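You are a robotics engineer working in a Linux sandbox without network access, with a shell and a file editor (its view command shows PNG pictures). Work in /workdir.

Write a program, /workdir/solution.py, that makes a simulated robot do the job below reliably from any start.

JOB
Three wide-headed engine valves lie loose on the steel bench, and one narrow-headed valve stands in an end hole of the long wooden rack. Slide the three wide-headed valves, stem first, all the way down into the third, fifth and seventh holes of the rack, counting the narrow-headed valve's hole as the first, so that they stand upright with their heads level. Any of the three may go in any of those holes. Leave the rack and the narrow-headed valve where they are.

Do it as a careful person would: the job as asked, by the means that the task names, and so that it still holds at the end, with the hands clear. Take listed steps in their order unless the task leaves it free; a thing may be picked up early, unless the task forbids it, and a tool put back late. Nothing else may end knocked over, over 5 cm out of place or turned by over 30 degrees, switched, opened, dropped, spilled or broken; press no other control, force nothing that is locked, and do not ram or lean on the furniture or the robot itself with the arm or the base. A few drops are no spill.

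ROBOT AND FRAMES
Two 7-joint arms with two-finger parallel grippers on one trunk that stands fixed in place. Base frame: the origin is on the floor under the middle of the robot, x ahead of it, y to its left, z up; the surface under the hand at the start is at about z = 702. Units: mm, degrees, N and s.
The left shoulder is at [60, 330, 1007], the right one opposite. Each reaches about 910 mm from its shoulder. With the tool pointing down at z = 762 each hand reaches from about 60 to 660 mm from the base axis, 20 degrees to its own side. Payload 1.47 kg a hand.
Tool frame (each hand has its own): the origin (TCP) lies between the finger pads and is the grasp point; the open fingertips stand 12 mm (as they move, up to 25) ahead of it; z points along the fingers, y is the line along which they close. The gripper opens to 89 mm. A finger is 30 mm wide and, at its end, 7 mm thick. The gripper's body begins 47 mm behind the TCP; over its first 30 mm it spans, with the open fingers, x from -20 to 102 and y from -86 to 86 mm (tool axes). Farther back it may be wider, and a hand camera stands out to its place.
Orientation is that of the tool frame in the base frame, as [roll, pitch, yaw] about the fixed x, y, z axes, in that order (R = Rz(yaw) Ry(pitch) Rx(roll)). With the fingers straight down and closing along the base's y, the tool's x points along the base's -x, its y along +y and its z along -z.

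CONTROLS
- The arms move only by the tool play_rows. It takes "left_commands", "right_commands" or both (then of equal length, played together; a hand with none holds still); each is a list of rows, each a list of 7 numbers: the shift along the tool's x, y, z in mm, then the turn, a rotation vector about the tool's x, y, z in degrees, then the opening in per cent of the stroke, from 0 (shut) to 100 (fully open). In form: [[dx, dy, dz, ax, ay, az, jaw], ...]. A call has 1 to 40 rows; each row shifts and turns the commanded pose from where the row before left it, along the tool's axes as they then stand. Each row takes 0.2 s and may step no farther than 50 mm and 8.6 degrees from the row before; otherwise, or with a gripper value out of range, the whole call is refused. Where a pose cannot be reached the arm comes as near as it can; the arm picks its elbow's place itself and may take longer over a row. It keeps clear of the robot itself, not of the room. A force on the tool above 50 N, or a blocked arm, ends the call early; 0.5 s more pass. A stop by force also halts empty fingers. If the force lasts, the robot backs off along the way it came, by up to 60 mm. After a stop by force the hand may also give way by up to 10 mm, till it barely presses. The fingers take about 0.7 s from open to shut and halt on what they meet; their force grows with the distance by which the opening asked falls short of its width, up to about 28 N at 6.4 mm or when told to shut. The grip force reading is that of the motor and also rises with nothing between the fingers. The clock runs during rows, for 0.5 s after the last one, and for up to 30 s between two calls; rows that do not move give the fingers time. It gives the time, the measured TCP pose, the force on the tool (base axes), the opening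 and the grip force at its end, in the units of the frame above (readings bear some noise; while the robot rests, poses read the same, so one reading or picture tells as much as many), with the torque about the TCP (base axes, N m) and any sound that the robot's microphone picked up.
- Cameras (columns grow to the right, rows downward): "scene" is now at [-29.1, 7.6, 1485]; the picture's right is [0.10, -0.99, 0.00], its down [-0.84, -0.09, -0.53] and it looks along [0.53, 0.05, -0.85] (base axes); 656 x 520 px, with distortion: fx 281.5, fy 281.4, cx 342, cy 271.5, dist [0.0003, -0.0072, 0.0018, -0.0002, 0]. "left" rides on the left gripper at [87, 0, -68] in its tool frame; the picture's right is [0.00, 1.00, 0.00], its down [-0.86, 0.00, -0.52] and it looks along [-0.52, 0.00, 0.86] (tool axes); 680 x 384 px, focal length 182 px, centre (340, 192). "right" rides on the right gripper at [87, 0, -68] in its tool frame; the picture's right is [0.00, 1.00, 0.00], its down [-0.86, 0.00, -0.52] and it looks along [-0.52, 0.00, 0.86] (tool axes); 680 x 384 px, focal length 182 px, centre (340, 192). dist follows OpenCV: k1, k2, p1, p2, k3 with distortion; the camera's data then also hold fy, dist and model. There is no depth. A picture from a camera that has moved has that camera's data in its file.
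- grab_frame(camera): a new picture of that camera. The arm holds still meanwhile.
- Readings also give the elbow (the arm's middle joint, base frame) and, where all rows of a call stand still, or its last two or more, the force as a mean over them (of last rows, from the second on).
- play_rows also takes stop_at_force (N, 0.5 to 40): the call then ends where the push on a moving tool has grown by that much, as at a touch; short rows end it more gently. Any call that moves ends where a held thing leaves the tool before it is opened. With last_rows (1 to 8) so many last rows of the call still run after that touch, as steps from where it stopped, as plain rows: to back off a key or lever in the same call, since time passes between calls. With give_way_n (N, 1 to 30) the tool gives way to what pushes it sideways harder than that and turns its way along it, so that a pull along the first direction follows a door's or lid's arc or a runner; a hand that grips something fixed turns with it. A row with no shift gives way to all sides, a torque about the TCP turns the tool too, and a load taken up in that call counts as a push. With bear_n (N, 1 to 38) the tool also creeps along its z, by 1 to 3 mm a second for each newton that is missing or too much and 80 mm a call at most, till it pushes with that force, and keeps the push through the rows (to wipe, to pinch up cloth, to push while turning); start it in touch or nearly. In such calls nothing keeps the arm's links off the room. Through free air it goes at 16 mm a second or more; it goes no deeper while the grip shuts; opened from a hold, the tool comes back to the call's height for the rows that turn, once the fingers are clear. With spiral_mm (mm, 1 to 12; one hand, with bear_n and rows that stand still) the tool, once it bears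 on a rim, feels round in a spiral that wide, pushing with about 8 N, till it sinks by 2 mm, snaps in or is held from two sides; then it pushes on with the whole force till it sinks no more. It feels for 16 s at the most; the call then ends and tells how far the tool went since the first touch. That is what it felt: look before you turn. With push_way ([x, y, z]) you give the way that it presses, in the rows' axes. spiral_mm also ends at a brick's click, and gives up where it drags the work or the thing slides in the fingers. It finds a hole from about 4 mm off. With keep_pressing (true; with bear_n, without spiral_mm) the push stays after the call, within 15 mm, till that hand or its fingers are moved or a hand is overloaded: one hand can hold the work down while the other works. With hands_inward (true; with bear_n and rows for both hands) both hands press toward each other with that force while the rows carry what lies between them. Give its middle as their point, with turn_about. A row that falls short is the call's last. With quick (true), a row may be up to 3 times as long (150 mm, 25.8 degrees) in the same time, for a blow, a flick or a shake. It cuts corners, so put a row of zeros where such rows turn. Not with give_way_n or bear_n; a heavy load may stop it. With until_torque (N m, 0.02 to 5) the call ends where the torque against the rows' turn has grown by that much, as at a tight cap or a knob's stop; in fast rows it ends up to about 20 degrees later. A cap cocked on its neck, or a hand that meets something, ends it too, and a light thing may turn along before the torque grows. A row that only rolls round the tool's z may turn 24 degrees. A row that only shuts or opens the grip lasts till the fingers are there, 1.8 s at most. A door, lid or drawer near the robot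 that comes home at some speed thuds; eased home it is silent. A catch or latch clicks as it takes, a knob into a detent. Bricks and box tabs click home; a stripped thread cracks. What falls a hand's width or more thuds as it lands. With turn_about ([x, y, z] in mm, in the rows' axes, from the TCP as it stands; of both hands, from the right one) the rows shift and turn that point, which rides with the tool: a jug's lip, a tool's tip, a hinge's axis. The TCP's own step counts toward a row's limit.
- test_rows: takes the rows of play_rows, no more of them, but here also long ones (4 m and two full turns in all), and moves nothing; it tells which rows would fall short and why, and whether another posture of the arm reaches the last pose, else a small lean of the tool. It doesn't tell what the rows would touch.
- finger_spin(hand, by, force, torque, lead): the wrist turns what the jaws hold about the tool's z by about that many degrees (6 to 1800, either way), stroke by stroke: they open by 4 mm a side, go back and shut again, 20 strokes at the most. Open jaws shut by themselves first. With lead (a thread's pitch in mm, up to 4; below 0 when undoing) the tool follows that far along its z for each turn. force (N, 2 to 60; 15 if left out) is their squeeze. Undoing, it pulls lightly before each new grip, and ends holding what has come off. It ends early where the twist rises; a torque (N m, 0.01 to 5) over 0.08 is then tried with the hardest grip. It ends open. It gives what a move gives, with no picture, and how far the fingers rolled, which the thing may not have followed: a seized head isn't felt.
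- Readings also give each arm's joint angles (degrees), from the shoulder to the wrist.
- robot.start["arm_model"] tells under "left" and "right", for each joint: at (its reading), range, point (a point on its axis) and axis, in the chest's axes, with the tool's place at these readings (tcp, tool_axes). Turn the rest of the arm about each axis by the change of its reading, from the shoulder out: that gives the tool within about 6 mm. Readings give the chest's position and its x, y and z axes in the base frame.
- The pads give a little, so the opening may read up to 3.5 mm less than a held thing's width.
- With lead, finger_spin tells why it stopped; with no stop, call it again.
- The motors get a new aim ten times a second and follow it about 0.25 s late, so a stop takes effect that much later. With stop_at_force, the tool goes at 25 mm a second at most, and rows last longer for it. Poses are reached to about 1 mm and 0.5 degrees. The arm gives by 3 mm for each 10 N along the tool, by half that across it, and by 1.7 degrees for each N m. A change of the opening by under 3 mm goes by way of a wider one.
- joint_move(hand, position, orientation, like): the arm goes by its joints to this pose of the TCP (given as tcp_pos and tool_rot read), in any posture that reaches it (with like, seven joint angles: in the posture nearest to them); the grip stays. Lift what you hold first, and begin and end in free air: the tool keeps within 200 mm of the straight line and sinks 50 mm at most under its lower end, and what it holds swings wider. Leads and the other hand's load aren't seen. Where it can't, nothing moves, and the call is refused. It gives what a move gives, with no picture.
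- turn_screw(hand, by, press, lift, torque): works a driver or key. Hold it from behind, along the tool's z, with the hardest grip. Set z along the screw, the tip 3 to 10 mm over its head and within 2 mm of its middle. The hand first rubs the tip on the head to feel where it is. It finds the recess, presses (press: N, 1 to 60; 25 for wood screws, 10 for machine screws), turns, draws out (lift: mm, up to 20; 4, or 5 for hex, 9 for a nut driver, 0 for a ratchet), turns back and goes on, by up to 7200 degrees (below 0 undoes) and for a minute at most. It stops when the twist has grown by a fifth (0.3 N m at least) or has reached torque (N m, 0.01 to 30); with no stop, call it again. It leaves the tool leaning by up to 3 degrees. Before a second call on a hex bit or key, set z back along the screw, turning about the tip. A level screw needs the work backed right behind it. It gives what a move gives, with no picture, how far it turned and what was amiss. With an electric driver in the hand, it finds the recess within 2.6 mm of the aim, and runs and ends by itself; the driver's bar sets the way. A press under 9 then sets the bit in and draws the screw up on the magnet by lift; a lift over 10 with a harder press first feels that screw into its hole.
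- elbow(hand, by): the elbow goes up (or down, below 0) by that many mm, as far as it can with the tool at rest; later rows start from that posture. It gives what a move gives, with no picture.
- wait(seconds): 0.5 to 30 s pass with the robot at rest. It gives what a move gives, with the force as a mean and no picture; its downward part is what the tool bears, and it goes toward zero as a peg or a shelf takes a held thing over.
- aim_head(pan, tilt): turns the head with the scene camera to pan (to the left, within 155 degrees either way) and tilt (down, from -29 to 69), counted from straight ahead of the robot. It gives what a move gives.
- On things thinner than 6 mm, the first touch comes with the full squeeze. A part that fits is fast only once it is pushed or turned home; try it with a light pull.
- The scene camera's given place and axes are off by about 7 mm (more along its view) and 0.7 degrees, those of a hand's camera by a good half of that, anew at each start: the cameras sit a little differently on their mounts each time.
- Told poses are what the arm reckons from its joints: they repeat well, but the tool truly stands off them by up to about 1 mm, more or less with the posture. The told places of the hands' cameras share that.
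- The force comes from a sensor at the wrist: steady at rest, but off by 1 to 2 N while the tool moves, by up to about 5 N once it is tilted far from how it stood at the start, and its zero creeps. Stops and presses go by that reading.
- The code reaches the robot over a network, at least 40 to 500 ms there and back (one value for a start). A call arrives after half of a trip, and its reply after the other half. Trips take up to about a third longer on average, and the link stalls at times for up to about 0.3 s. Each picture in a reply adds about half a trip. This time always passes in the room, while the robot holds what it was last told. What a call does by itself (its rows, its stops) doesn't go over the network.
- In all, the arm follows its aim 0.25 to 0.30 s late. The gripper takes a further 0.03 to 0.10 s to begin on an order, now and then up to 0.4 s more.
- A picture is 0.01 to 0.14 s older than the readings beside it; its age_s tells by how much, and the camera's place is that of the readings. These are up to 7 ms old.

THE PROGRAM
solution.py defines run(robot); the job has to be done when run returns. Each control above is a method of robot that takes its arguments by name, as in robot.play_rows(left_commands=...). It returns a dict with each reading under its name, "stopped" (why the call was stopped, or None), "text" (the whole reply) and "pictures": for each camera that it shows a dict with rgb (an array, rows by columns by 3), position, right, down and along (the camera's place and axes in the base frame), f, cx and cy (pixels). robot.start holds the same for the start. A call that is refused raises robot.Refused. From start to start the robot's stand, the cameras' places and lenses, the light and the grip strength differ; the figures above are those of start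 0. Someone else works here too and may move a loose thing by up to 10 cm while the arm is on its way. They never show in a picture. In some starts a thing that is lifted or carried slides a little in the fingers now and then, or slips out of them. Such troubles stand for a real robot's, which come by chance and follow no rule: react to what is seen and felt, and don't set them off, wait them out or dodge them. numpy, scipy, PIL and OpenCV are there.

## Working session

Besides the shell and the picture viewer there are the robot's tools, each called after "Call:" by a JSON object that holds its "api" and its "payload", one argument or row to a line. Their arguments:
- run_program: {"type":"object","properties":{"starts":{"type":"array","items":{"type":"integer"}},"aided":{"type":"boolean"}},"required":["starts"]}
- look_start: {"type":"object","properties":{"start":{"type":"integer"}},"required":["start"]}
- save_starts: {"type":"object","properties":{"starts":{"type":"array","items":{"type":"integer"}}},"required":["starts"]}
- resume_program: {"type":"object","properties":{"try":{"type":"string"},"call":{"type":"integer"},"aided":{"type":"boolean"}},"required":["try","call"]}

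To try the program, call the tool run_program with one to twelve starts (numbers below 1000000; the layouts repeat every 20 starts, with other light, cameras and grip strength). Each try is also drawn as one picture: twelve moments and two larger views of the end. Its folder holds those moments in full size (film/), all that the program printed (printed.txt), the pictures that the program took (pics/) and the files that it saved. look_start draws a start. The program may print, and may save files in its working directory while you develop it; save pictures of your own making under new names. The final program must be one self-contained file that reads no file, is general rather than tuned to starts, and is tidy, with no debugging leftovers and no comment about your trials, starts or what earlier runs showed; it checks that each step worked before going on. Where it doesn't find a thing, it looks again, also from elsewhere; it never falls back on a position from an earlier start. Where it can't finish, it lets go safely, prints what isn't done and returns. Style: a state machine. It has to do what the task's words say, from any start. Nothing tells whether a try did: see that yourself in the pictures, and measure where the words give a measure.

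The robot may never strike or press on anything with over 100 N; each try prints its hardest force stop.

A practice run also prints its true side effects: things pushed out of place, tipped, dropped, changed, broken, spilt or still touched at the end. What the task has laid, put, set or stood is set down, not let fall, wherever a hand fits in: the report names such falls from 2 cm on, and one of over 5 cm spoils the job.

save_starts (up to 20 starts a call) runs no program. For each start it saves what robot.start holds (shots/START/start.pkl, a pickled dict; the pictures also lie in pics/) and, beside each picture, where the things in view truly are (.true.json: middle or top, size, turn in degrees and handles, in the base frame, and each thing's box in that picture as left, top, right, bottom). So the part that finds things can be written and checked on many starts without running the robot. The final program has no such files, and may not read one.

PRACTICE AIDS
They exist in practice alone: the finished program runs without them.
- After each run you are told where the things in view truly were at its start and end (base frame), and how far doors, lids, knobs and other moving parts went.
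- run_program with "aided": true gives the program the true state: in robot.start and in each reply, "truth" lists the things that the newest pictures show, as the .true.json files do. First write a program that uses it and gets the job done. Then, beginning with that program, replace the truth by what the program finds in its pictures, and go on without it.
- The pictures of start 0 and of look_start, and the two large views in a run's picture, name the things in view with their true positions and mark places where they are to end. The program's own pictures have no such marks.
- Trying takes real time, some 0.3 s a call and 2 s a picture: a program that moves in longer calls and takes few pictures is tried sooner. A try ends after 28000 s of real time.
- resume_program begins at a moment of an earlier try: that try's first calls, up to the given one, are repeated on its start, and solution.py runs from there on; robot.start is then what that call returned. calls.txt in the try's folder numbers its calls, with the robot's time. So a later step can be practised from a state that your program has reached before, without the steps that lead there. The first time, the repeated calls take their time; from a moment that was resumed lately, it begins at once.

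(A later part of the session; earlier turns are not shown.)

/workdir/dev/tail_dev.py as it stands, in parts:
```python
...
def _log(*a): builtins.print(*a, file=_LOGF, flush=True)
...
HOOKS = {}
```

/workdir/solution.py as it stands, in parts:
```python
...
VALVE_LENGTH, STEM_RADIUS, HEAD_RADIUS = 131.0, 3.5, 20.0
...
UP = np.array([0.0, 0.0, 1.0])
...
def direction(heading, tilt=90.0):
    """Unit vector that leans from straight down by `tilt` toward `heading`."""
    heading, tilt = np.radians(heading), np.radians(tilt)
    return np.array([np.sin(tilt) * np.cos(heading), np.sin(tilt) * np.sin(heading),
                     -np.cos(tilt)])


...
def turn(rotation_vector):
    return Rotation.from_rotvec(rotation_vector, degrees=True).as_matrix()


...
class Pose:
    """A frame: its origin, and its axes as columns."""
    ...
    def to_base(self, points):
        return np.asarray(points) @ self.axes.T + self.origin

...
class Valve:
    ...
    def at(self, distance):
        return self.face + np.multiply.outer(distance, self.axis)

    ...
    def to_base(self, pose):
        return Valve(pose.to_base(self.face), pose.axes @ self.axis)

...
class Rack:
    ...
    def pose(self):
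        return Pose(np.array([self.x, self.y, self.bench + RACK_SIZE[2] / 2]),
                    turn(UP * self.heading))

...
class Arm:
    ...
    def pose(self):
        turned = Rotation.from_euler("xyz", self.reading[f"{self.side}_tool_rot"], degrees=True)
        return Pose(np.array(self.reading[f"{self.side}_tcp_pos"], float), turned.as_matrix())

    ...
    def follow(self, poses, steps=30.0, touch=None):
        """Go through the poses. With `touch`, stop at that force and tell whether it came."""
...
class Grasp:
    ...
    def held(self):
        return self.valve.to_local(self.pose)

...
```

```bash
cd /workdir/dev; cat src/40_lying.py src/50_upright.py
```

```text
# ---------------------------------------------------------------- finding lying valves

HEAD_PROFILE = ((0, 19), (1, 20), (2.5, 20), (5, 14.5), (8, 9.5), (12, 6.3))
# Heights of the middle and tilts of a valve that the rack bears: from one with its tip on the
# bench, over those on top, to one with its head on the bench.
RACK_RESTS = ((36.0, 60.0), (44.0, 68.0), (52.5, 75.0), (61.8, LYING_TILT), (53.5, 90.0),
              (40.0, 109.0), (47.5, 117.0), (55.5, 127.0), (62.0, 138.0))
PLAIN, DOUBTFUL = 0.76, 0.55  # Scores of a match.
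WORKING_RANGE = 450.0  # From the rack's middle.


def valve_outline(view, valve):
    """Points of a valve's outline and their normals in the picture: of the head, and of
    either side of the stem."""
    rings = np.vstack([circle(valve.at(s), valve.axis, r, 24) for s, r in HEAD_PROFILE])
    pixels = view.project(rings).astype(np.float32)
    hull = cv2.convexHull(pixels, returnPoints=False)[:, 0]
    hull = np.append(hull, hull[0])
    way = np.append(0, np.cumsum(np.linalg.norm(np.diff(pixels[hull], axis=0), axis=1)))
    marks = np.linspace(0, way[-1], 32, endpoint=False)
    head = np.column_stack([np.interp(marks, way, column) for column in rings[hull].T])
    head_normals = outward(view.project(head))
    sideways = unit(np.cross(valve.axis, valve.middle - view.pose.origin))
    stem_way = unit(view.project(valve.tip) - view.project(valve.face))
    off_stem = (np.abs((head - valve.face) @ sideways) > 7) | (head_normals @ stem_way < 0)
    stem = valve.at(np.linspace(30, VALVE_LENGTH - 2, 18))
    stem_normals = np.tile(normals_of(stem_way), (len(stem), 1))
    return [(head[off_stem], head_normals[off_stem]),
            (stem + STEM_RADIUS * sideways, stem_normals),
            (stem - STEM_RADIUS * sideways, stem_normals)]


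def match_lying(view, valve, way, alongs, acrosses, turns):
    """The best of the valve's copies that are turned and shifted along and across `way`,
    with its score from 0 to 1."""
    middle = valve.middle
    along, across, swing = (grid.ravel() for grid in np.meshgrid(alongs, acrosses, turns))
    shifts = np.outer(along, way) + np.outer(across, np.cross(UP, way))
    swings = turn(np.outer(swing, UP))
    parts = [(view.project((points - middle) @ swings.transpose(0, 2, 1)
                           + (middle + shifts)[:, None]), normals)
             for points, normals in valve_outline(view, valve)]
    head, left, right = (view.edge_evidence(*part).mean(axis=1) for part in parts)
    rim, normals = parts[0]
    inside = rim + (rim.mean(axis=1, keepdims=True) - rim) * 0.35
    darker = sample(view.shade, rim + 3 * normals, 0) - sample(view.shade, inside, 0)
    head = 0.6 * head + 0.4 * np.clip(darker / 0.12, 0, 1).mean(axis=1)
    head *= 1 - sample(view.wooden, inside, 0).mean(axis=1)
    scores = np.sqrt(head * (left + right) / 2)
    best = scores > scores.max() - 0.015
    best &= np.linalg.norm(shifts - shifts[scores.argmax()], axis=1) < 6
    return scores.max(), Valve.about(middle + shifts[best].mean(axis=0),
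                                     valve.heading + swing[best].mean(), valve.tilt)


def bare_around(view, valve, on_rack):
    """Share of the ground on either side of the stem that is bare bench."""
    sides = np.outer([-22, -14, 14, 22], direction(valve.heading + 90))
    pixels = view.project(valve.at(np.linspace(40, VALVE_LENGTH + 5, 16))[:, None] + sides)
    in_sight = view.shows(pixels) & (sample(on_rack, pixels, 0) == 0)
    return np.where(in_sight, sample(view.bare, pixels, 0), 0.7).mean()


def same_stem(one, other):
    """Whether two matches lie on one line and overlap."""
    offset = (other.at(np.linspace(0, VALVE_LENGTH, 14)) - one.middle)[:, :2]
    return np.sum((np.abs(offset @ direction(one.heading)[:2]) < VALVE_LENGTH / 2)
                  & (np.abs(offset @ direction(one.heading + 90)[:2]) < 8)) >= 4


def same_in_view(view, one, other):
    """Whether two matches show on one line and overlap in the picture."""
    level = [Valve.about((face + tip) / 2, heading_of(tip - face), 90) for face, tip in
             ([view.at_height(view.project(end), BENCH_Z) for end in (valve.face, valve.tip)]
              for valve in (one, other))]
    return same_stem(*level)


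def spot_stems(view, image, where, bare, middle, reach):
    """Middles and headings of thin straight things in an image, `where` it is 1 and mostly
    `bare`. They are sought on the level of `middle`, that far round it."""
    cell = 1.5
    top, seen, places = view.top_view(image, middle - reach, middle + reach, middle[2], cell)
    pixels = view.project(places)
    seen &= sample(where, pixels, 0) > 0
    slope = slope_of(blurred(top, 0.8))[..., ::-1] * seen[..., None]
    offsets = square_grid(28, cell)
    headings = np.arange(0, 180, 4)
    scores = []
    for heading in headings:
        bar = ((np.abs(offsets @ direction(heading)[:2]) < 40)
               & (np.abs(offsets @ direction(heading + 90)[:2]) < 6)).astype(np.float32)
        strength = edge_strength(slope, heading + 90, 0.05)
        rising, falling = (cv2.filter2D(np.maximum(sign * strength, 0), -1, bar / bar.sum())
                           for sign in (-1, 1))
        scores.append(np.minimum(rising, falling))
    bare = cv2.blur(np.where(seen, sample(bare, pixels, 0), 0.7), (41, 41))
    best, scores = np.argmax(scores, axis=0), np.max(scores, axis=0) * bare ** 2
    stems = []
    while len(stems) < 10 and scores.max() > 0.03:
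        peak = np.unravel_index(scores.argmax(), scores.shape)
        heading = headings[best[peak]]
        stems.append((places[peak], heading))
        offset = places - places[peak]
        scores[(np.abs(offset @ direction(heading)) < 70)
               & (np.abs(offset @ direction(heading + 90)) < 12)] = 0
    return stems


def valve_in_line(view, place, way, height, tilt):
    """A valve of that height and tilt whose stem shows on the line from `place` along `way`."""
    normal = np.cross(way, place - view.pose.origin)
    heading = min(heading_of(way) + np.arange(-60, 61),
                  key=lambda heading: abs(direction(heading, tilt) @ normal))
    return Valve.about(view.at_height(view.project(place - 15 * way), height), heading, tilt)


def unrest(valve, rack):
    """By how far a valve sinks into the rack, or hovers over what should bear either end."""
    rim = circle(valve.at(1.5), valve.axis, HEAD_RADIUS, 24)
    stem = rack.distance(valve.at(np.arange(GRIP_AT - 20, VALVE_LENGTH + 1, 5))) - STEM_RADIUS
    under_head = rack.distance(valve.frame.to_base([0, 0, HEAD_RADIUS]))
    head_gap = min(under_head, stem[:4].min(), rim[:, 2].min() - rack.bench)
    tail_gap = min(stem[5:].min(), valve.tip[2] - STEM_RADIUS - rack.bench)
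    sunk = -min(rack.distance(rim).min(), stem.min())
    return max(sunk, head_gap, 0 if valve.is_face_down else tail_gap)


def runs_on(view, valve):
    """From 0 to 1: the edges of the stem go on beyond the tip."""
    longer = Valve(valve.at(40.0), valve.axis)
    return min(view.edge_evidence(view.project(points[-5:]), normals[-5:]).mean()
               for points, normals in valve_outline(view, longer)[1:])


def guess_lying(view, rack, on_rack):
    """Valves that may show as the stems in a picture, each with its way along the stem."""
    below = np.append(view.pose.origin[:2], rack.bench + 8)
    stems = spot_stems(view, view.shade, 1 - on_rack, view.bare, below,
                       view.pose.origin[2] - rack.bench + 60)
    stems += spot_stems(view, view.wooden, rack_shadow(view, rack, -2), view.wooden,
                        rack.pose.origin + UP * (RACK_SIZE[2] / 2 + 8), RACK_SIZE[0] / 2)[:5]
    for (place, heading), sign in product(stems, (-1, 1)):
        way, away = sign * direction(heading), (place - below) * (1, 1, 0)
        if np.linalg.norm(place - rack.pose.origin) > WORKING_RANGE:
            continue
        yield valve_in_line(view, place, way, rack.bench + LYING_HEIGHT, LYING_TILT), way
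        for height, tilt in RACK_RESTS:
            valve = valve_in_line(view, place, way, rack.bench + height, tilt)
            if rack.distance(valve.face if tilt <= 90 else valve.middle) < 60:
                yield valve, way
        if way @ unit(away) > 0.98:  # An upright stem points away from the spot under the eye.
            middle = view.at_height(view.project(place), rack.bench + VALVE_LENGTH / 2)
            yield Valve.about(middle, heading_of(away), FACE_DOWN), unit(away)


def find_lying(view, rack, expected=None):
    """Scores and places of valves that lie on the bench or on the rack in a hand's picture,
    the plainest first. `expected` is one that is known to lie about there."""
    on_rack = rack_shadow(view, rack, 1)
    guesses = [(expected, direction(expected.heading), 10)] if expected else []
    guesses += [(valve, way, 45) for valve, way in guess_lying(view, rack, on_rack)]
    matches = []
    for guess, way, reach in guesses:
        _, valve = match_lying(view, guess, way, np.arange(-reach, reach + 1, 2.0),
                               np.arange(-4, 5, 2.0), np.arange(-6, 7, 2.0))
        score, valve = match_lying(view, valve, way, np.arange(-5, 6, 1.0),
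                                   np.arange(-3, 3.1, 0.75), np.arange(-3, 3.1, 1.0))
        score += 0.05 * (guess is expected) - 0.4 * (1 - bare_around(view, valve, on_rack))
        score -= 0.03 * max(unrest(valve, rack) - 3, 0) + 0.3 * max(runs_on(view, valve) - 0.4, 0)
        end_on = np.linalg.norm(view.project(valve.tip) - view.project(valve.face)) < 22
        if score > DOUBTFUL and not end_on:
            matches.append((score, valve))
    found = []
    for score, valve in sorted(matches, key=lambda match: -match[0]):
        if not any(same_in_view(view, valve, other) for _, other in found):
            found.append((score, valve))
    return found


def agreed(matches):
    """The valves for which the matches from one or more pictures add up to plain evidence."""
    valves = []
    for _, valve in sorted(matches, key=lambda match: -match[0]):
        evidence = sum(score - DOUBTFUL for score, other in matches if valve.is_near(other, 12, 8))
        if evidence > PLAIN - DOUBTFUL and not any(same_stem(valve, known) for known in valves):
            valves.append(valve)
    return valves


# ---------------------------------------------------------------- finding upright valves

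GLINT_AT, GLINT_RADIUS = 126.5, 2.9  # Where the groove near the tip catches the light.
FAINT_FACE = 0.38  # The least score, or share of its edge, by which a face counts as seen.
STEM_PIXELS = 4.1  # Half the width of a held valve's stem in the picture, near its tip.


def grid_of(*ranges):
    return np.array(list(product(*ranges)))


def box_of(reach, step):
    """Offsets that fill a box which reaches that far along each axis."""
    return step * grid_of(*(range(-count, count + 1) for count in np.int32(np.divide(reach, step))))


def match_face(view, valve, shifts):
    """The shifted copy of a valve whose smooth dark face fits best, with its score up to 1."""
    ring = circle(valve.face, valve.axis, FACE_RADIUS, 40)
    normals = outward(view.project(ring))
    pixels = view.project(ring + shifts[:, None])
    outer, inner, deeper = (sample(view.shade, pixels + by * normals) for by in (1.5, -1.5, -4.5))
    rise = outer - inner - np.abs(inner - deeper)
    scores = np.clip(rise / 0.2, -0.1, 1).mean(axis=1) + 0.05 * rise.mean(axis=1)
    return scores.max(), Valve(valve.face + shifts[scores.argmax()], valve.axis)


def find_glint(view, valve):
    """The bright spot near a held valve's tip, moved onto the stem's middle line, or None."""
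    window = np.round(view.project(valve.at(GLINT_AT))) + grid_of(range(-7, 8), range(-50, 40))
    around = np.array([(-2, 0), (2, 0), (-2, -2), (2, -2), (0, -3), (0, -6), (0, 2)])
    blue = view.rgb[..., 2]
    contrast = sample(blue, window) - sample(blue, window[:, None] + around).max(axis=1)
    uneven = np.ptp(sample(blue, window[:, None] + grid_of((-1, 0, 1), (-4, -7, -10))), axis=1)
    best = np.argmax(contrast - uneven)  # The stem over the glint is even.
    if contrast[best] < 0.12 * np.median(view.grey):
        return None
    spot = window[best] + grid_of(range(-2, 3), range(-2, 2))
    brightness = sample(view.grey, spot)
    weight = np.maximum(brightness - (brightness.max() + brightness.min()) / 2, 0)
    glint = weight @ spot / weight.sum()
    stem = glint - np.outer(range(3, 9), (0, 1))
    middles = []
    for side in (-1, 1):
        edge, strength = steepest_rise(view.rgb[..., 0], stem + (STEM_PIXELS * side, 0),
                                       np.tile((side, 0), (len(stem), 1)), 2.5)
        if np.median(strength) > 7:
            middles.append(np.median(edge[:, 0]) - STEM_PIXELS * side)
    return np.array([np.mean(middles or glint[0]), glint[1]])


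def fit_valve(view, valve, end_misses):
    """Fit a valve to the edge of its face and to what `end_misses` knows of its other end.
    None if the picture doesn't bear it out."""
    first, second = square_to(valve.axis)
    spokes = circle(np.zeros(3), valve.axis, FACE_RADIUS, 48)

    def model(values):
        return Valve(valve.face + values[:3],
                     unit(valve.axis + (values[3] * first + values[4] * second) / VALVE_LENGTH))

    def ring(values):
        fitted = model(values)
        square = unit(spokes - np.outer(spokes @ fitted.axis, fitted.axis))
        return view.project(fitted.face + FACE_RADIUS * square)

    def costs(values, found, normals, weights):
        miss = np.sum((ring(values) - found) * normals, axis=1)
        robust = np.sign(miss) * 0.5 * np.sqrt(np.log1p((miss / 0.5) ** 2))
        return np.concatenate([robust * weights, end_misses(model(values))])

    values = np.zeros(5)
    for reach in (4, 2.5, 2):
        normals = outward(ring(values))
        found, strength = steepest_rise(view.grey, ring(values), normals, reach)
        strength -= np.ptp(sample(view.grey, [found - by * normals for by in (2, 3, 4)]), axis=0)
        weights = np.sqrt(np.clip(strength / (0.1 * np.median(view.grey)) - 0.3, 0, 1))
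        values = least_squares(costs, values, args=(found, normals, weights)).x
    close = np.abs(np.sum((ring(values) - found) * normals, axis=1)) < 0.8
    return model(values) if np.mean(close & (weights > 0.4)) > FAINT_FACE else None


def find_held(view, tool, guess):
    """The upright valve between the fingers, which may have slid from `guess`, or None."""
    glint = find_glint(view, guess)
    if glint is None:
        return None

    def glint_misses(valve):
        toward = view.pose.origin - valve.face
        toward = unit(toward - (toward @ valve.axis) * valve.axis)
        return 4 * (view.project(valve.at(GLINT_AT) + GLINT_RADIUS * toward) - glint)

    valve = guess
    for reach, step in (((22, 3, 18), 1.5), ((3, 1.5, 3), 0.75)):
        swung = [Valve(valve.face, turn(tool.axes[:, 1] * angle) @ valve.axis)
                 for angle in range(-25, 26)]
        valve = min(swung, key=lambda valve: abs(glint_misses(valve)[1]))
        score, valve = match_face(view, valve, box_of(reach, step) @ tool.axes.T)
    return fit_valve(view, valve, glint_misses) if score > FAINT_FACE else None


def find_in_hole(view, guess, mouth):
    """The valve whose stem enters the hole at `mouth`, measured by its face; or None."""
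    valve = guess
    for reach, step in (((12, 12, 21), 1.5), ((5, 5, 7), 1.0)):
        valve = Valve(valve.face, unit(mouth - valve.face))
        score, valve = match_face(view, valve, box_of(reach, step))
    if score < FAINT_FACE:
        return None
    return fit_valve(view, valve, lambda valve: np.cross(mouth - valve.face, valve.axis))


def find_hole(view, guess, held):
    """The dark mouth of the hole nearest to `guess`, or None. Hand and held valve may hide
    a part of it, so its edge counts only where it borders on wood."""
    places = guess + box_of((14, 14, 0), 0.5)
    spokes = circle(np.zeros(3), UP, 1.0, 32)
    red = view.rgb[..., 0]
    core, rim = (np.log(sample(red, view.project(places[:, None] + radius * spokes)) + 15)
                 for radius in (2.5, 6.5))
    contrast = np.percentile(rim, 25, axis=1) - (core.mean(axis=1) + core.min(axis=1)) / 2
    if contrast.max() < 0.5:
        return None
    centre = places[contrast.argmax()]
    stem = view.project(held.at(VALVE_LENGTH - np.arange(2, 60, 2.0)))
    for reach in (3.5, 2.5, 2):
        pixels = view.project(centre + HOLE_RADIUS * spokes)
        normals = outward(pixels)
        found, strength = steepest_rise(red, pixels, normals, reach)
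        plain = ((np.linalg.norm(found[:, None] - stem, axis=2).min(axis=1) > STEM_PIXELS + 1.5)
                 & (sample(view.wooden, found + 2 * normals) > 0.9)
                 & (strength > 0.2 * sample(red, found + 2 * normals)))
        if plain.mean() < 0.3:
            return None
        misses = [np.linalg.norm(view.at_height(pixel, guess[2]) - centre) - HOLE_RADIUS
                  for pixel in found[plain]]
        terms = np.vstack([spokes[plain] + UP, UP])  # The last row keeps the radius as it is.
        step = np.linalg.lstsq(terms, [*misses, 0], rcond=None)[0]
        centre = centre + step * (1, 1, 0)
    return centre


def leaning_in(rack, number, leans):
    """Faces and axes of valves that lean in a hole, each as deep as its slant lets it go.
    A lean is the level part of the unit vector from the tip to the face."""
    sine = np.linalg.norm(leans, axis=1, keepdims=True) + 1e-9
    cosine = np.sqrt(1 - sine ** 2)
    axes = -np.hstack([leans, cosine])
    depths = np.minimum(STEM_PLAY * cosine / sine, HOLE_DEPTH)
    mouths = rack.hole(number) - axes * (1, 1, 0) * depths / 2
    return mouths - axes * (VALVE_LENGTH - depths), axes


def match_over_hole(view, rack, number, most_tilt, radius=FACE_RADIUS):
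    """Of the valves that may stand or lean in a hole, the one whose face shows best as a
    smooth dark disc, with its score from 0 to 1."""
    count = int(most_tilt / 0.7)
    leans = square_grid(count, np.sin(np.radians(most_tilt)) / count).reshape(-1, 2)
    leans = leans[np.linalg.norm(leans, axis=1) <= leans.max()]
    faces, axes = leaning_in(rack, number, leans)
    flat = circle(np.zeros(3), UP, radius + 0.5, 32)
    spokes = unit(flat - (axes @ flat.T)[..., None] * axes[:, None]) * (radius + 0.5)
    faces = faces[:, None]
    normals = outward(view.project(rack.seated(number).face + flat))
    rim = view.edge_evidence(view.project(faces + spokes), normals).mean(axis=1)
    inside = view.project(faces + np.hstack([0.3 * spokes, 0.7 * spokes]))
    plain = sample(view.smooth * (1 - view.wooden), inside, 0).mean(axis=1)
    in_sight = view.shows(view.project(faces + 1.3 * spokes)).mean(axis=1) > 0.9
    scores = rim * plain * in_sight * axes[:, 2] ** 2  # A steep slant needs more evidence.
    near_best = np.linalg.norm(faces[:, 0] - faces[scores.argmax()], axis=1) < 6
    best = near_best & (scores > scores.max() - 0.04)
    return scores.max(), Valve(faces[best, 0].mean(axis=0), unit(axes[best].mean(axis=0)))
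```

```bash
cd /workdir/dev; cat src/60_arm.py src/70_plan.py; cat build.sh tail_dev.py x_regain.py
```

```text
# ---------------------------------------------------------------- the arms

SHOULDER = np.array([60.0, 330.0, 1007.0])
WRIST_BEHIND = 255.0
CAMERA_AT = np.array([87.0, 0.0, -68.0])
FINGERS_AHEAD = 25.0
FULL_OPENING = 89.0
TRAVEL_HEIGHT = 265.0


class Trouble(Exception):
    """A step didn't work."""


def hand_points(opening):
    """Points spread over fingers, links, body, camera and wrist, in the tool frame."""
    pad, links = opening / 2, 62 + 0.27 * opening
    slabs = [(z, -15, 15, pad, pad + thickness) for z, thickness in
             ((FINGERS_AHEAD, 7), (17, 9), (9, 11), (0, 13), (-8, 15), (-16, 18), (-24, 23))]
    slabs += [(-30, -18, 18, pad, pad + 30), (-36, -18, 18, pad, links - 10),
              (-47, -20, 20, 0, links), (-47, 20, 102, 0, 46), (-77, -20, 102, 0, 46)]
    slabs += [(z, -45, 45, 0, links) for z in (-90, -120)]
    slabs += [(z, -50, 50, 0, 50) for z in (-160, -200, -240)]

    def spread(low, high):
        return np.linspace(low, high, int((high - low) / 11) + 2)

    half = np.vstack([grid_of(spread(x0, x1), spread(y0, y1), [z]) for z, x0, x1, y0, y1 in slabs])
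    return np.vstack([half, half * (1, -1, 1)])


class Arm:
    """One arm with its gripper and camera."""

    def __init__(self, robot, side):
        self.robot, self.side = robot, side
        self.sign = 1 if side == "left" else -1
        self.reading = robot.start
        self.jaw = 100.0
        self.mount = None
        self.failures = 0  # Valves that it had to lay down again.

    @property
    def pose(self):
        turned = Rotation.from_euler("xyz", self.reading[f"{self.side}_tool_rot"], degrees=True)
        return Pose(np.array(self.reading[f"{self.side}_tcp_pos"], float), turned.as_matrix())

    @property
    def opening(self):
        return self.reading[f"{self.side}_opening"]

    @property
    def holds(self):
        return self.jaw == 0 and self.opening > 4

    def look(self):
        picture = self.robot.grab_frame(camera=self.side)["pictures"][self.side]
        return View(picture, np.zeros(6) if self.mount is None else self.mount, self.opening)

    def rows(self, poses, steps, swing):
        """Rows that lead through the poses, toward each in steps of at most that length."""
        rows, last = [], self.pose
        for pose, step in zip(poses, np.broadcast_to(steps, len(poses))):
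            shift, rotation = pose.origin - last.origin, turn_of(last.axes.T @ pose.axes)
            count = int(max(np.linalg.norm(shift) / step, np.linalg.norm(rotation) / swing)) + 1
            for done in range(count):
                axes = last.axes @ turn(rotation * done / count)
                rows.append([*(shift @ axes / count).tolist(), *(rotation / count).tolist(),
                             self.jaw])
            last = pose
        return rows

    def play(self, rows, **options):
        self.reading = self.robot.play_rows(**{f"{self.side}_commands": rows}, **options)
        return self.reading["stopped"]

    def still_rows(self, count):
        return [[0, 0, 0, 0, 0, 0, self.jaw]] * count

    def follow(self, poses, steps=30.0, touch=None):
        """Go through the poses. With `touch`, stop at that force and tell whether it came."""
        held = self.holds
        rows = self.rows(poses, steps, 8.4) + self.still_rows(2)
        options = {"stop_at_force": touch} if touch else {}
        for first in range(0, len(rows), 40):
            stopped = self.play(rows[first:first + 40], **options)
            if held and not self.holds:
                raise Trouble("the valve slipped out of the fingers")
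            if stopped and touch:
                self.play(self.still_rows(2))
                return True
            if stopped:
                raise Trouble("the arm was stopped on its way")
        if not self.pose.is_near(poses[-1], 6, 3):
            raise Trouble("the arm fell short of its aim")
        return False

    def reaches(self, poses):
        """Whether the arm can go through the poses from its present posture."""
        rows = self.rows(poses, np.inf, np.inf)
        answer = self.robot.test_rows(**{f"{self.side}_commands": rows})
        return "fall short" not in answer["text"]

    def travel(self, pose):
        """Go to a pose high over the bench, with the elbow out: so the forearm's own roll
        can bring the fingers level."""
        wrist = wrapped(self.sign * heading_of(-pose.axes[:, 0]) - 100)
        angles = Rotation.from_matrix(pose.axes).as_euler("xyz", degrees=True)
        self.reading = self.robot.joint_move(
            hand=self.side, position=pose.origin.tolist(), orientation=angles.tolist(),
            like=[5, 45, 65, 105, -45, 75, float(np.clip(wrist, -170, 170))])
        self.play(self.still_rows(1))
        if not self.pose.is_near(pose, 8, 4):
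            raise Trouble("the arm fell short of its aim")

    def rise(self, bench):
        """Go straight up to the height for travel."""
        lacking = bench + TRAVEL_HEIGHT - self.pose.origin[2]
        if lacking > 10:
            self.follow([self.pose.shifted(UP * lacking)], 40)

    def go_over(self, pose, bench):
        """Travel to high over a pose, and tell whether the arm found a way there."""
        self.rise(bench)
        try:
            self.travel(pose.shifted(UP * (bench + TRAVEL_HEIGHT - pose.origin[2])))
        except self.robot.Refused:
            return False
        return True

    def park(self, bench):
        self.rise(bench)
        self.travel(Pose(np.array([400, self.sign * 430, bench + TRAVEL_HEIGHT + 35]),
                         hold_axes(0)))

    def grip(self, jaw, rows=2):
        self.jaw = float(jaw)
        self.play(self.still_rows(rows))


# ---------------------------------------------------------------- planning the hand's way

GRASP_JAW, PINCH_JAW = 36.0, 76.0  # Openings, in per cent, round a stem and round a head.
LOW_CLEARANCE = 17.0  # Of valve and hand over the bench while the valve is turned.
HOVER = 25.0  # Of the tip over the rack.
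BEFORE_RACK = 125.0  # How far from the holes a valve is turned upright or laid down.
LOOK_HEIGHT = 75.0  # Over the grasp, for the last look.
OVERHEAD = 175.0  # Over the bench, where open fingers clear the standing valves.
WAY_DOWN, BACK_OFF = 145.0, 55.0  # Straight ways of the hand to a grasp and from a seat.


@dataclass
class Grasp:
    """How the hand takes a loose valve."""
    valve: Valve
    roll: float
    jaw: float
    pose: Pose

    @classmethod
    def by_stem(cls, valve, roll, jaw, at, camera_side):
        """`at` counts from the face; the camera is on the head's side at 0, the tip's at 180.
        The fingers slant against the valve's own slope, as far as they can still lay it flat."""
        flat, slant = Valve.lying((0, 0), 0, 0), np.clip(valve.tilt - LYING_TILT, -20, 20)
        pose = Pose(flat.at(at), turn([0, slant, 0]) @ hold_axes(camera_side, 0, roll))
        lowest = pose.to_base(hand_points(jaw / 100 * FULL_OPENING))[:, 2].min()
        pose = pose.shifted(pose.axes[:, 2] * (1.5 - lowest) / pose.axes[2, 2])
        return cls(flat, roll, jaw, pose).moved_to(valve)

    @classmethod
    def by_head(cls, valve, roll, camera_side):
        """The fingers pinch the head from its face and its back, and stay off the stem."""
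        axes = valve.frame.axes @ turn([roll, 0, 0]) @ turn([0, 0, camera_side])
        origin = valve.at(4.5) - axes[:, 2] * (FINGERS_AHEAD + HEAD_RADIUS / 2 - 1)
        return cls(valve, roll, GRASP_JAW, Pose(origin, axes))

    @classmethod
    def by_tip(cls, valve, heading):
        """For a valve on its face: the fingers slant down along the stem, so that they can
        lay it flat, with its tip toward `heading`."""
        valve = Valve.about(valve.middle, heading, FACE_DOWN)
        axes = valve.frame.axes @ turn([0, 60, 0])
        return cls(valve, 0, GRASP_JAW, Pose(valve.at(105.0) - axes[:, 2] * 13, axes))

    def moved_to(self, valve):
        start, end = self.valve.frame, valve.frame
        pose = Pose(end.to_base(start.to_local(self.pose.origin)),
                    end.axes @ start.axes.T @ self.pose.axes)
        return replace(self, valve=valve, pose=pose)

    @property
    def held(self):
        return self.valve.to_local(self.pose)

    def above(self, distance):
        return self.pose.shifted(-self.pose.axes[:, 2] * distance)

    def room(self, obstacles):
        """How far the hand keeps from the obstacles on its way down."""
        way_down = [self.above(distance) for distance in np.linspace(0, WAY_DOWN, 13)]
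        return clearance(hand_points(self.jaw / 100 * FULL_OPENING), way_down, obstacles)


def between_fingers(valve):
    """Where shutting fingers draw a valve that is given in the tool frame."""
    return Valve(valve.face * (1, 0, 1), unit(valve.axis * (1, 0, 1)))


def raising_path(grasp, swing, spot, sign, bench):
    """Poses that swing a gripped valve alongside the rack at `spot`, roll the hand round
    the stem till level fingers point at the rack, and turn the head up over them. While
    the valve could fall out of the fingers, it stays flat and close over the bench."""
    held, heading = grasp.held, grasp.valve.heading
    points = np.vstack([held.surface(), hand_points(2 * STEM_RADIUS)])
    stages = np.array([(*grasp.valve.at(GRIP_AT)[:2], heading, grasp.roll, 0),
                       (*spot[:2], heading + swing, sign * 20, 0),
                       (*spot[:2], heading + swing, sign * LYING_TILT, 0),
                       (*spot[:2], heading + swing, sign * LYING_TILT, -sign * 90)])
    places = [stages[0]]
    for start, end in zip(stages, stages[1:]):
        count = int(np.linalg.norm((end - start) / (20, 20, 8, 8, 8))) + 1
        places += list(np.linspace(start, end, count + 1)[1:])
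    poses = []
    for x, y, heading, roll, spin in places:
        axes = hold_axes(heading, 0, roll) @ turn([0, 0, spin])
        origin = np.array([x, y, 0]) - axes @ held.at(GRIP_AT)
        origin[2] = bench + LOW_CLEARANCE - (points @ axes[2]).min()
        poses.append(Pose(origin, axes))
    return poses


def upright_at(tool, held, tip):
    """The tool pose, turned least from `tool`, in which a held valve is upright on `tip`."""
    axis = tool.axes @ held.axis
    axes = turn(unit(np.cross(axis, -UP) + 1e-12) * held.to_base(tool).tilt) @ tool.axes
    return Pose(tip - axes @ held.tip, axes)


def carrying_path(tool, held, rack, number, obstacles):
    """Poses that take an upright valve up a slope to over a hole, as low as it is free."""
    over = rack.hole(number) + UP * HOVER
    for lift in (0, 30, 60):
        slope = np.linspace(tool.to_base(held.tip) + UP * lift, over + rack.front * 45, 8)
        poses = [upright_at(tool, held, tip) for tip in (*slope, over)]
        if clearance(held.surface(), poses, obstacles) > 10:
            break
    return poses


def backed_off(tool):
    return tool.shifted(-unit(tool.axes[:, 2] * (1, 1, 0)) * BACK_OFF)


def clearance(points, poses, obstacles):
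    """Least distance from the obstacles of points that ride with the tool."""
    cloud = np.vstack([pose.to_base(points) for pose in poses])
    return min(obstacle.distance(cloud).min() for obstacle in obstacles)


def grasps_of(valve, direct):
    """Grasps, the plainest first. A direct one serves to put the valve in its hole; any
    other only to move it into the open."""
    if direct:
        fingers = [(0, GRASP_JAW), (0, 24), (12, 22), (-12, 22), (22, 20), (-22, 20)]
        places = [(GRIP_AT, 0)] if valve.lies_flat else []
    elif valve.is_face_down:
        yield from (Grasp.by_tip(valve, heading) for heading in (0, 45, -45, 90, -90, 135, -135))
        return
    else:
        fingers = [(0, GRASP_JAW), (0, 24), *product((15, -15, 28, -28, 40, -40), [19])]
        places = list(product((50, 68, 32, 85, 100), (180, 0)))
    for how, where in product(fingers, places):
        grasp = Grasp.by_stem(valve, *how, *where)
        if grasp.held.at(where[0])[2] < FINGERS_AHEAD - 5:
            yield grasp
    if 70 < valve.tilt < 100 and not direct:
        for roll, camera_side in product((0, 15, -15, 28, -28), (90, -90)):
            yield Grasp.by_head(valve, roll, camera_side)


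def find_grasp(valve, obstacles, direct, failed=()):
    """The first grasp with ample room for the hand, else the one with most, or None.
    Those like one that has `failed` are left out."""
    best, most_room = None, 4 if direct else 0
    for grasp in grasps_of(valve, direct):
        if any(grasp.pose.is_near(other.pose, 50, 25) for other in failed):
            continue
        room = grasp.room(obstacles)
        if room > (4 if direct else 7):
            return grasp
        if room > most_room:
            best, most_room = grasp, room
    return best


def overhead_of(valve, rack, standing):
    """A tool pose over a valve from which the standing ones hide least of it. Its face is
    in sight if it can be."""
    def free_sight(pose):
        lines = np.linspace(pose.to_base(CAMERA_AT), valve.at(np.linspace(0, VALVE_LENGTH, 8)), 40)
        return min(HEAD_RADIUS / 2, *(other.distance(lines).min() for other in standing))

    origin = np.append(valve.at(GRIP_AT)[:2], rack.bench + OVERHEAD)
    return max((Pose(origin, hold_axes(valve.heading + swing))
                for swing in (0, 45, -45, 90, -90, 180)), key=free_sight)


def turns_by_ease(grasp, rack, sign):
    """Swings and spots for turning a valve upright, the easiest for that arm first."""
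    along = direction(rack.heading)
    beside = (grasp.valve.at(GRIP_AT) - rack.pose.origin) @ along
    asides = (np.clip(beside, -200, 200), *range(-200, 201, 50))
    options = []
    for slant, aside, nearer, long_way in product((15, 25), asides, (0, 15, 30), (False, True)):
        heading = heading_of(rack.front) - sign * slant
        swing = wrapped(heading - sign * 90 - grasp.valve.heading)
        swing -= long_way * np.sign(swing) * 360
        spot = rack.pose.origin + (BEFORE_RACK - nearer) * rack.front + aside * along
        wrist = spot + UP * 120 + direction(heading) * WRIST_BEHIND
        cramped = max(360 - np.linalg.norm(wrist - SHOULDER * (1, sign, 1)), 0)
        if -215 < sign * swing < 165:
            cost = (abs(swing) / 10 + slant / 2 + abs(aside - beside) / 12 + nearer / 5
                    + cramped / 3)
            options.append((cost, swing, spot))
    return [option[1:] for option in sorted(options, key=lambda option: option[0])]


def is_free(grasp, poses, obstacles):
    """Whether valve and hand keep clear in these poses, or as clear as in the grasp."""
    return all(clearance(points, poses, obstacles)
               > min(clearance(points, [grasp.pose], obstacles) - 1, 4)
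               for points in (grasp.held.surface(), hand_points(2 * STEM_RADIUS)))


def ways_to_hole(grasp, rack, number, sign, obstacles):
    """Free ways from a grasp to the valve's seat. Each is the raising path, and the poses
    by which to test the arm's reach."""
    for swing, spot in turns_by_ease(grasp, rack, sign):
        path = raising_path(grasp, swing, spot, sign, rack.bench)
        carry = carrying_path(path[-1], grasp.held, rack, number, obstacles)
        seat = carry[-1].shifted(-UP * (HOVER + HOLE_DEPTH))
        if (is_free(grasp, path, obstacles)
                and clearance(hand_points(2 * STEM_RADIUS), [*carry, seat], obstacles) > 4):
            yield path, [grasp.pose, *path[::2], path[-1], *carry[::4], seat, backed_off(seat)]


def moving_path(grasp, target, lift, bench):
    """Poses that lift a gripped valve and take it to where it hovers over `target`."""
    start, swing = grasp.valve, wrapped(target.heading - grasp.valve.heading)
    points = np.vstack([grasp.held.surface(), hand_points(2 * STEM_RADIUS)])
    poses = []
    for share in np.linspace(0, 1, 16):
        middle = start.middle + (target.middle - start.middle) * (share, share, share ** 2)
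        valve = Valve.about(middle, start.heading + swing * share ** 2,
                            start.tilt + (target.tilt - start.tilt) * share ** 2)
        pose = grasp.moved_to(valve).pose
        poses.append(pose.shifted(UP * (lift + max(bench - pose.to_base(points)[:, 2].min(), 0))))
    return poses


def ways_into_open(grasp, rack, obstacles):
    """Free ways that lay a valve before the rack, where a direct grasp has ample room.
    Each is the moving path with its end on the bench, and the poses to test."""
    start, along = grasp.valve, direction(rack.heading)

    def effort(valve):
        return (np.linalg.norm(valve.middle - start.middle)
                + abs(wrapped(valve.heading - start.heading))
                + 0.9 * abs(wrapped(valve.heading - heading_of(-rack.front))))

    def suits(valve):
        return (not valve.is_near(start, 50, 60) and grasp.moved_to(valve).room(obstacles) > 8
                and Grasp.by_stem(valve, 0, GRASP_JAW, GRIP_AT, 0).room(obstacles) > 15)

    places = [Valve.lying(rack.pose.origin + BEFORE_RACK * rack.front + aside * along,
                          start.heading + swing, rack.bench)
              for swing, aside in product(range(-140, 141, 35), range(-180, 181, 40))]
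    ends = map(grasp.moved_to, islice(filter(suits, sorted(places, key=effort)), 12))
    for lift, end in product((10, 30, 70, 165), ends):
        path = moving_path(grasp, end.valve, lift, rack.bench)
        if is_free(grasp, path, obstacles):
            yield [*path, end.pose], [grasp.pose, *path[::3], end.pose, end.above(LOOK_HEIGHT)]
#!/bin/bash
cd /workdir/dev
if [ "$1" = final ]; then cat src/*.py > ../solution.py; else cat src/*.py tail_dev.py $2 > ../solution.py; fi
python3 -m py_compile ../solution.py && rm -rf ../__pycache__ && wc -l ../solution.py


# ======== development harness ========
import pickle, time, builtins, traceback
_LOGF = open('log.txt', 'w')
def _log(*a): builtins.print(*a, file=_LOGF, flush=True)
class _Proxy:
    def __init__(s, r): s._r = r; s.last = r.start; s.pics = []; s.state = ''; s.truth = r.start.get('truth'); s.job = None
    def __getattr__(s, k):
        f = getattr(s._r, k)
        if k not in ('play_rows', 'joint_move', 'grab_frame', 'test_rows', 'aim_head'): return f
        def call(**kw):
            try: r = f(**kw)
            except s._r.Refused as e:
                _log('   REFUSED', k, str(e)[:200]); raise
            if r.get('truth'): s.truth = r['truth']
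            if k == 'grab_frame':
                cam = kw['camera']; j = s.job
                s.pics.append(dict(tag=s.state, cam=cam, pic=r['pictures'][cam], state={a: b for a, b in s.last.items() if a not in ('pictures', 'arm_model')},
                                   reply={a: b for a, b in r.items() if a != 'pictures'}, mount=j.arm and j.arm.mount,
                                   rack=j.rack and (j.rack.x, j.rack.y, j.rack.heading, j.rack.bench), held=j.held and (j.held.face, j.held.axis), number=j.number))
            elif k == 'test_rows':
                if 'fall short' in r['text']: _log('   test:', r['text'][:110].replace('\n', ' '))
            else:
                s.last = r
                if r['stopped']:
                    h = s.job.arm.side
                    _log('   stop:', r['stopped'][:90], r[h + '_tcp_pos'], r[h + '_ft_force'])
            return r
        return call
def run(robot):
    np.set_printoptions(precision=1, suppress=True, linewidth=200)
    P = _Proxy(robot); job = Job(P); P.job = job
    def near(p):
        vs = [t for t in (P.truth or []) if t['name'] == 'inlet valve']
        if not vs: return ''
        t = min(vs, key=lambda t: np.linalg.norm(t['centre'] - p)); return f"true {t['centre']} t{t['tilt']}"
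    def wrap(name):
        f = getattr(job, name)
        def g():
            P.state = name; t = time.process_time(); n0 = len(P.pics)
            try:
                if name in HOOKS: HOOKS[name](job)
                r = f()
            except (Trouble, robot.Refused) as e:
                _log(f"{P.last['clock']:.0f} {name} TROUBLE {str(e)[:100]} pics {n0}-{len(P.pics)-1}")
                if 'short' in str(e): _log('      ', job.arm.pose.origin, job.arm.reading[job.arm.side + '_joint angles'], job.arm.reading['text'][:200].replace('\n', ' '))
                raise
            a = job.arm; x = ''
            if name == 'calibrate': x = f'{a.side} rack {job.rack.x:.1f} {job.rack.y:.1f} {job.rack.heading:.1f} {job.rack.bench:.1f} mount {a.mount}'
            if name == 'survey': x = f'filled {[(n, (v.face - job.rack.seated(n).face).round().tolist()) for n, v in job.in_holes.items()]} lying ' + ' '.join(f'{v.middle[:2]}h{v.heading:.0f}'+(f't{v.tilt:.0f}' if abs(v.tilt-82.7)>1 else '') for v in job.lying)
            if name == 'inspect' and job.grasp: x = f'{job.valve.middle[:2]} h{job.valve.heading:.0f} t{job.valve.tilt:.0f} {'direct' if job.direct else 'INDIRECT'} {'HEAD ' if abs(job.grasp.held.axis[1]) > .9 else ''}roll {job.grasp.roll} jaw {job.grasp.jaw} hole {job.number} {near(job.valve.middle)}'
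            if name in ('take', 'carry', 'align', 'insert') and job.held:
                v = job.held.to_base(a.pose); x = f'face {job.held.face} tip {job.held.tip} mid {v.middle} tilt {v.tilt:.1f} {near(v.middle)}'
                if name == 'align': x += f' mouth {job.mouth[:2]} off {(job.mouth-job.rack.hole(job.number))[:2]}'
            if name in ('turn_upright', 'insert'): x += f" J {np.round(a.reading[a.side + '_joint angles']).astype(int)}"
            if name == 'sight': x = f'{a.side} hole {job.number} off {job.in_holes[job.number].face - job.rack.seated(job.number).face} ' + near(job.rack.seated(job.number).middle)
            if name == 'release': x = near(job.rack.seated(job.number).middle)
            if (name, r) not in (('choose', State.INSPECT), ('plan', State.GRASP)):
                _log(f"{P.last['clock']:.0f} {name}>{r.name} p{n0}-{len(P.pics)-1} cpu{time.process_time()-t:.0f} {x}")
            return r
        setattr(job, name, g)
    for name in STATES: wrap(name)
    try: job.run()
    except Exception:
        _log(traceback.format_exc()); builtins.print('CRASH')
    finally: pickle.dump(P.pics, open('log.pkl', 'wb'))
STATES = 'locate calibrate survey choose inspect plan take move_into_open turn_upright carry align insert release reseat sight straighten recover'.split()
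HOOKS = {}

_run = run
def _locate(job):
    job.arm = job.arms[0]; job.arm.mount = np.array([-0.3883232558050611, -1.6397555068839254, -0.1206368020169114, -0.0433192403120129, 0.16684963830274754, 0.3528478535074572]); job.arm.jaw = 0.0
    job.rack = Rack(530.1035805885809, 48.10514012858558, 270.02602256255705, 701.9942266748054); job.filled = {3, 5}; job.number = 7
    job.held = Valve(np.array([35.29369635780109, 0.9818964996940053, 6.712659149295539]), np.array([-0.9935100430611182, -0.0026982825344585397, 0.1122698355818541])); job.mouth = np.array([528.2251752717681, -72.19694822760559, 751.9942266748054])
    job.grasp = Grasp.by_stem(Valve.lying((0,0),0,702),0,36,36,0)
    arm = job.arm
    if arm.holds:
        arm.follow([upright_at(arm.pose, job.held, job.mouth - UP * 18)], 3)
        arm.follow([arm.pose.shifted(arm.pose.axes[:, 1] * 2.5)], 3)
        arm.grip(50, 4)
        arm.follow([arm.pose.shifted(-unit(arm.pose.axes[:, 2] * (1, 1, 0)) * 38)], 10)
        arm.grip(0)
    _log('over rack', job.over_rack, arm.holds)
    return State.RECOVER
Job.locate = _locate
```

```bash
cd /workdir/dev; cat > x_lean.py <<'EOF'


_made = []
def _lean(job):
    """Leave the valve leaning in its hole (once per hole)."""
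    if job.number in _made: return
    _made.append(job.number)
    arm = job.arm
    rng = np.random.default_rng(int(abs(arm.pose.origin[0] * 1000 + arm.pose.origin[1] * 77)) % 100000)
    heading = rng.uniform(0, 360)
    valve = job.held.to_base(arm.pose)
    pivot = valve.at(VALVE_LENGTH - 20)
    R = turn(direction(heading) * 5.5)
    arm.follow([Pose(pivot + R @ (arm.pose.origin - pivot) + UP * 0.7, R @ arm.pose.axes)], 3)
    job.reseats = 3
    _log('   made lean', job.number, round(heading))
HOOKS['release'] = _lean
EOF
./build.sh dev x_lean.py; cat src/*.py | awk 'length>100' ; python3 -m pyflakes ../solution.py 2>&1 | head; sed -n 120,160p ../runs/038_start129/calls.txt | cut -c1-140
```

```text
1834 ../solution.py
python3.13: No module named pyflakes
120 267.6 s play_rows
121 267.9 s grab_frame
122 269.6 s play_rows
123 269.8 s grab_frame
124 272.7 s play_rows
125 273.9 s play_rows
126 274.2 s grab_frame
127 276.3 s play_rows
128 276.6 s grab_frame
129 279.5 s play_rows
130 280.7 s play_rows
131 280.9 s grab_frame
132 283.0 s play_rows
133 283.4 s grab_frame
134 285.0 s play_rows
135 285.3 s grab_frame
136 291.0 s play_rows
137 292.5 s play_rows
138 292.8 s grab_frame
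139 294.5 s play_rows
140 295.7 s play_rows
141 295.9 s grab_frame
142 297.9 s play_rows
143 299.1 s play_rows
144 299.4 s grab_frame
145 302.7 s play_rows
146 304.7 s play_rows
147 304.9 s grab_frame
148 307.0 s play_rows
149 310.5 s joint_move
150 311.5 s play_rows
151 311.7 s grab_frame
152 322.0 s joint_move
153 323.0 s play_rows
154 323.3 s grab_frame
155 334.3 s joint_move
156 335.3 s play_rows
157 335.6 s grab_frame
158 344.2 s joint_move
159 345.2 s play_rows
160 345.5 s grab_frame
```

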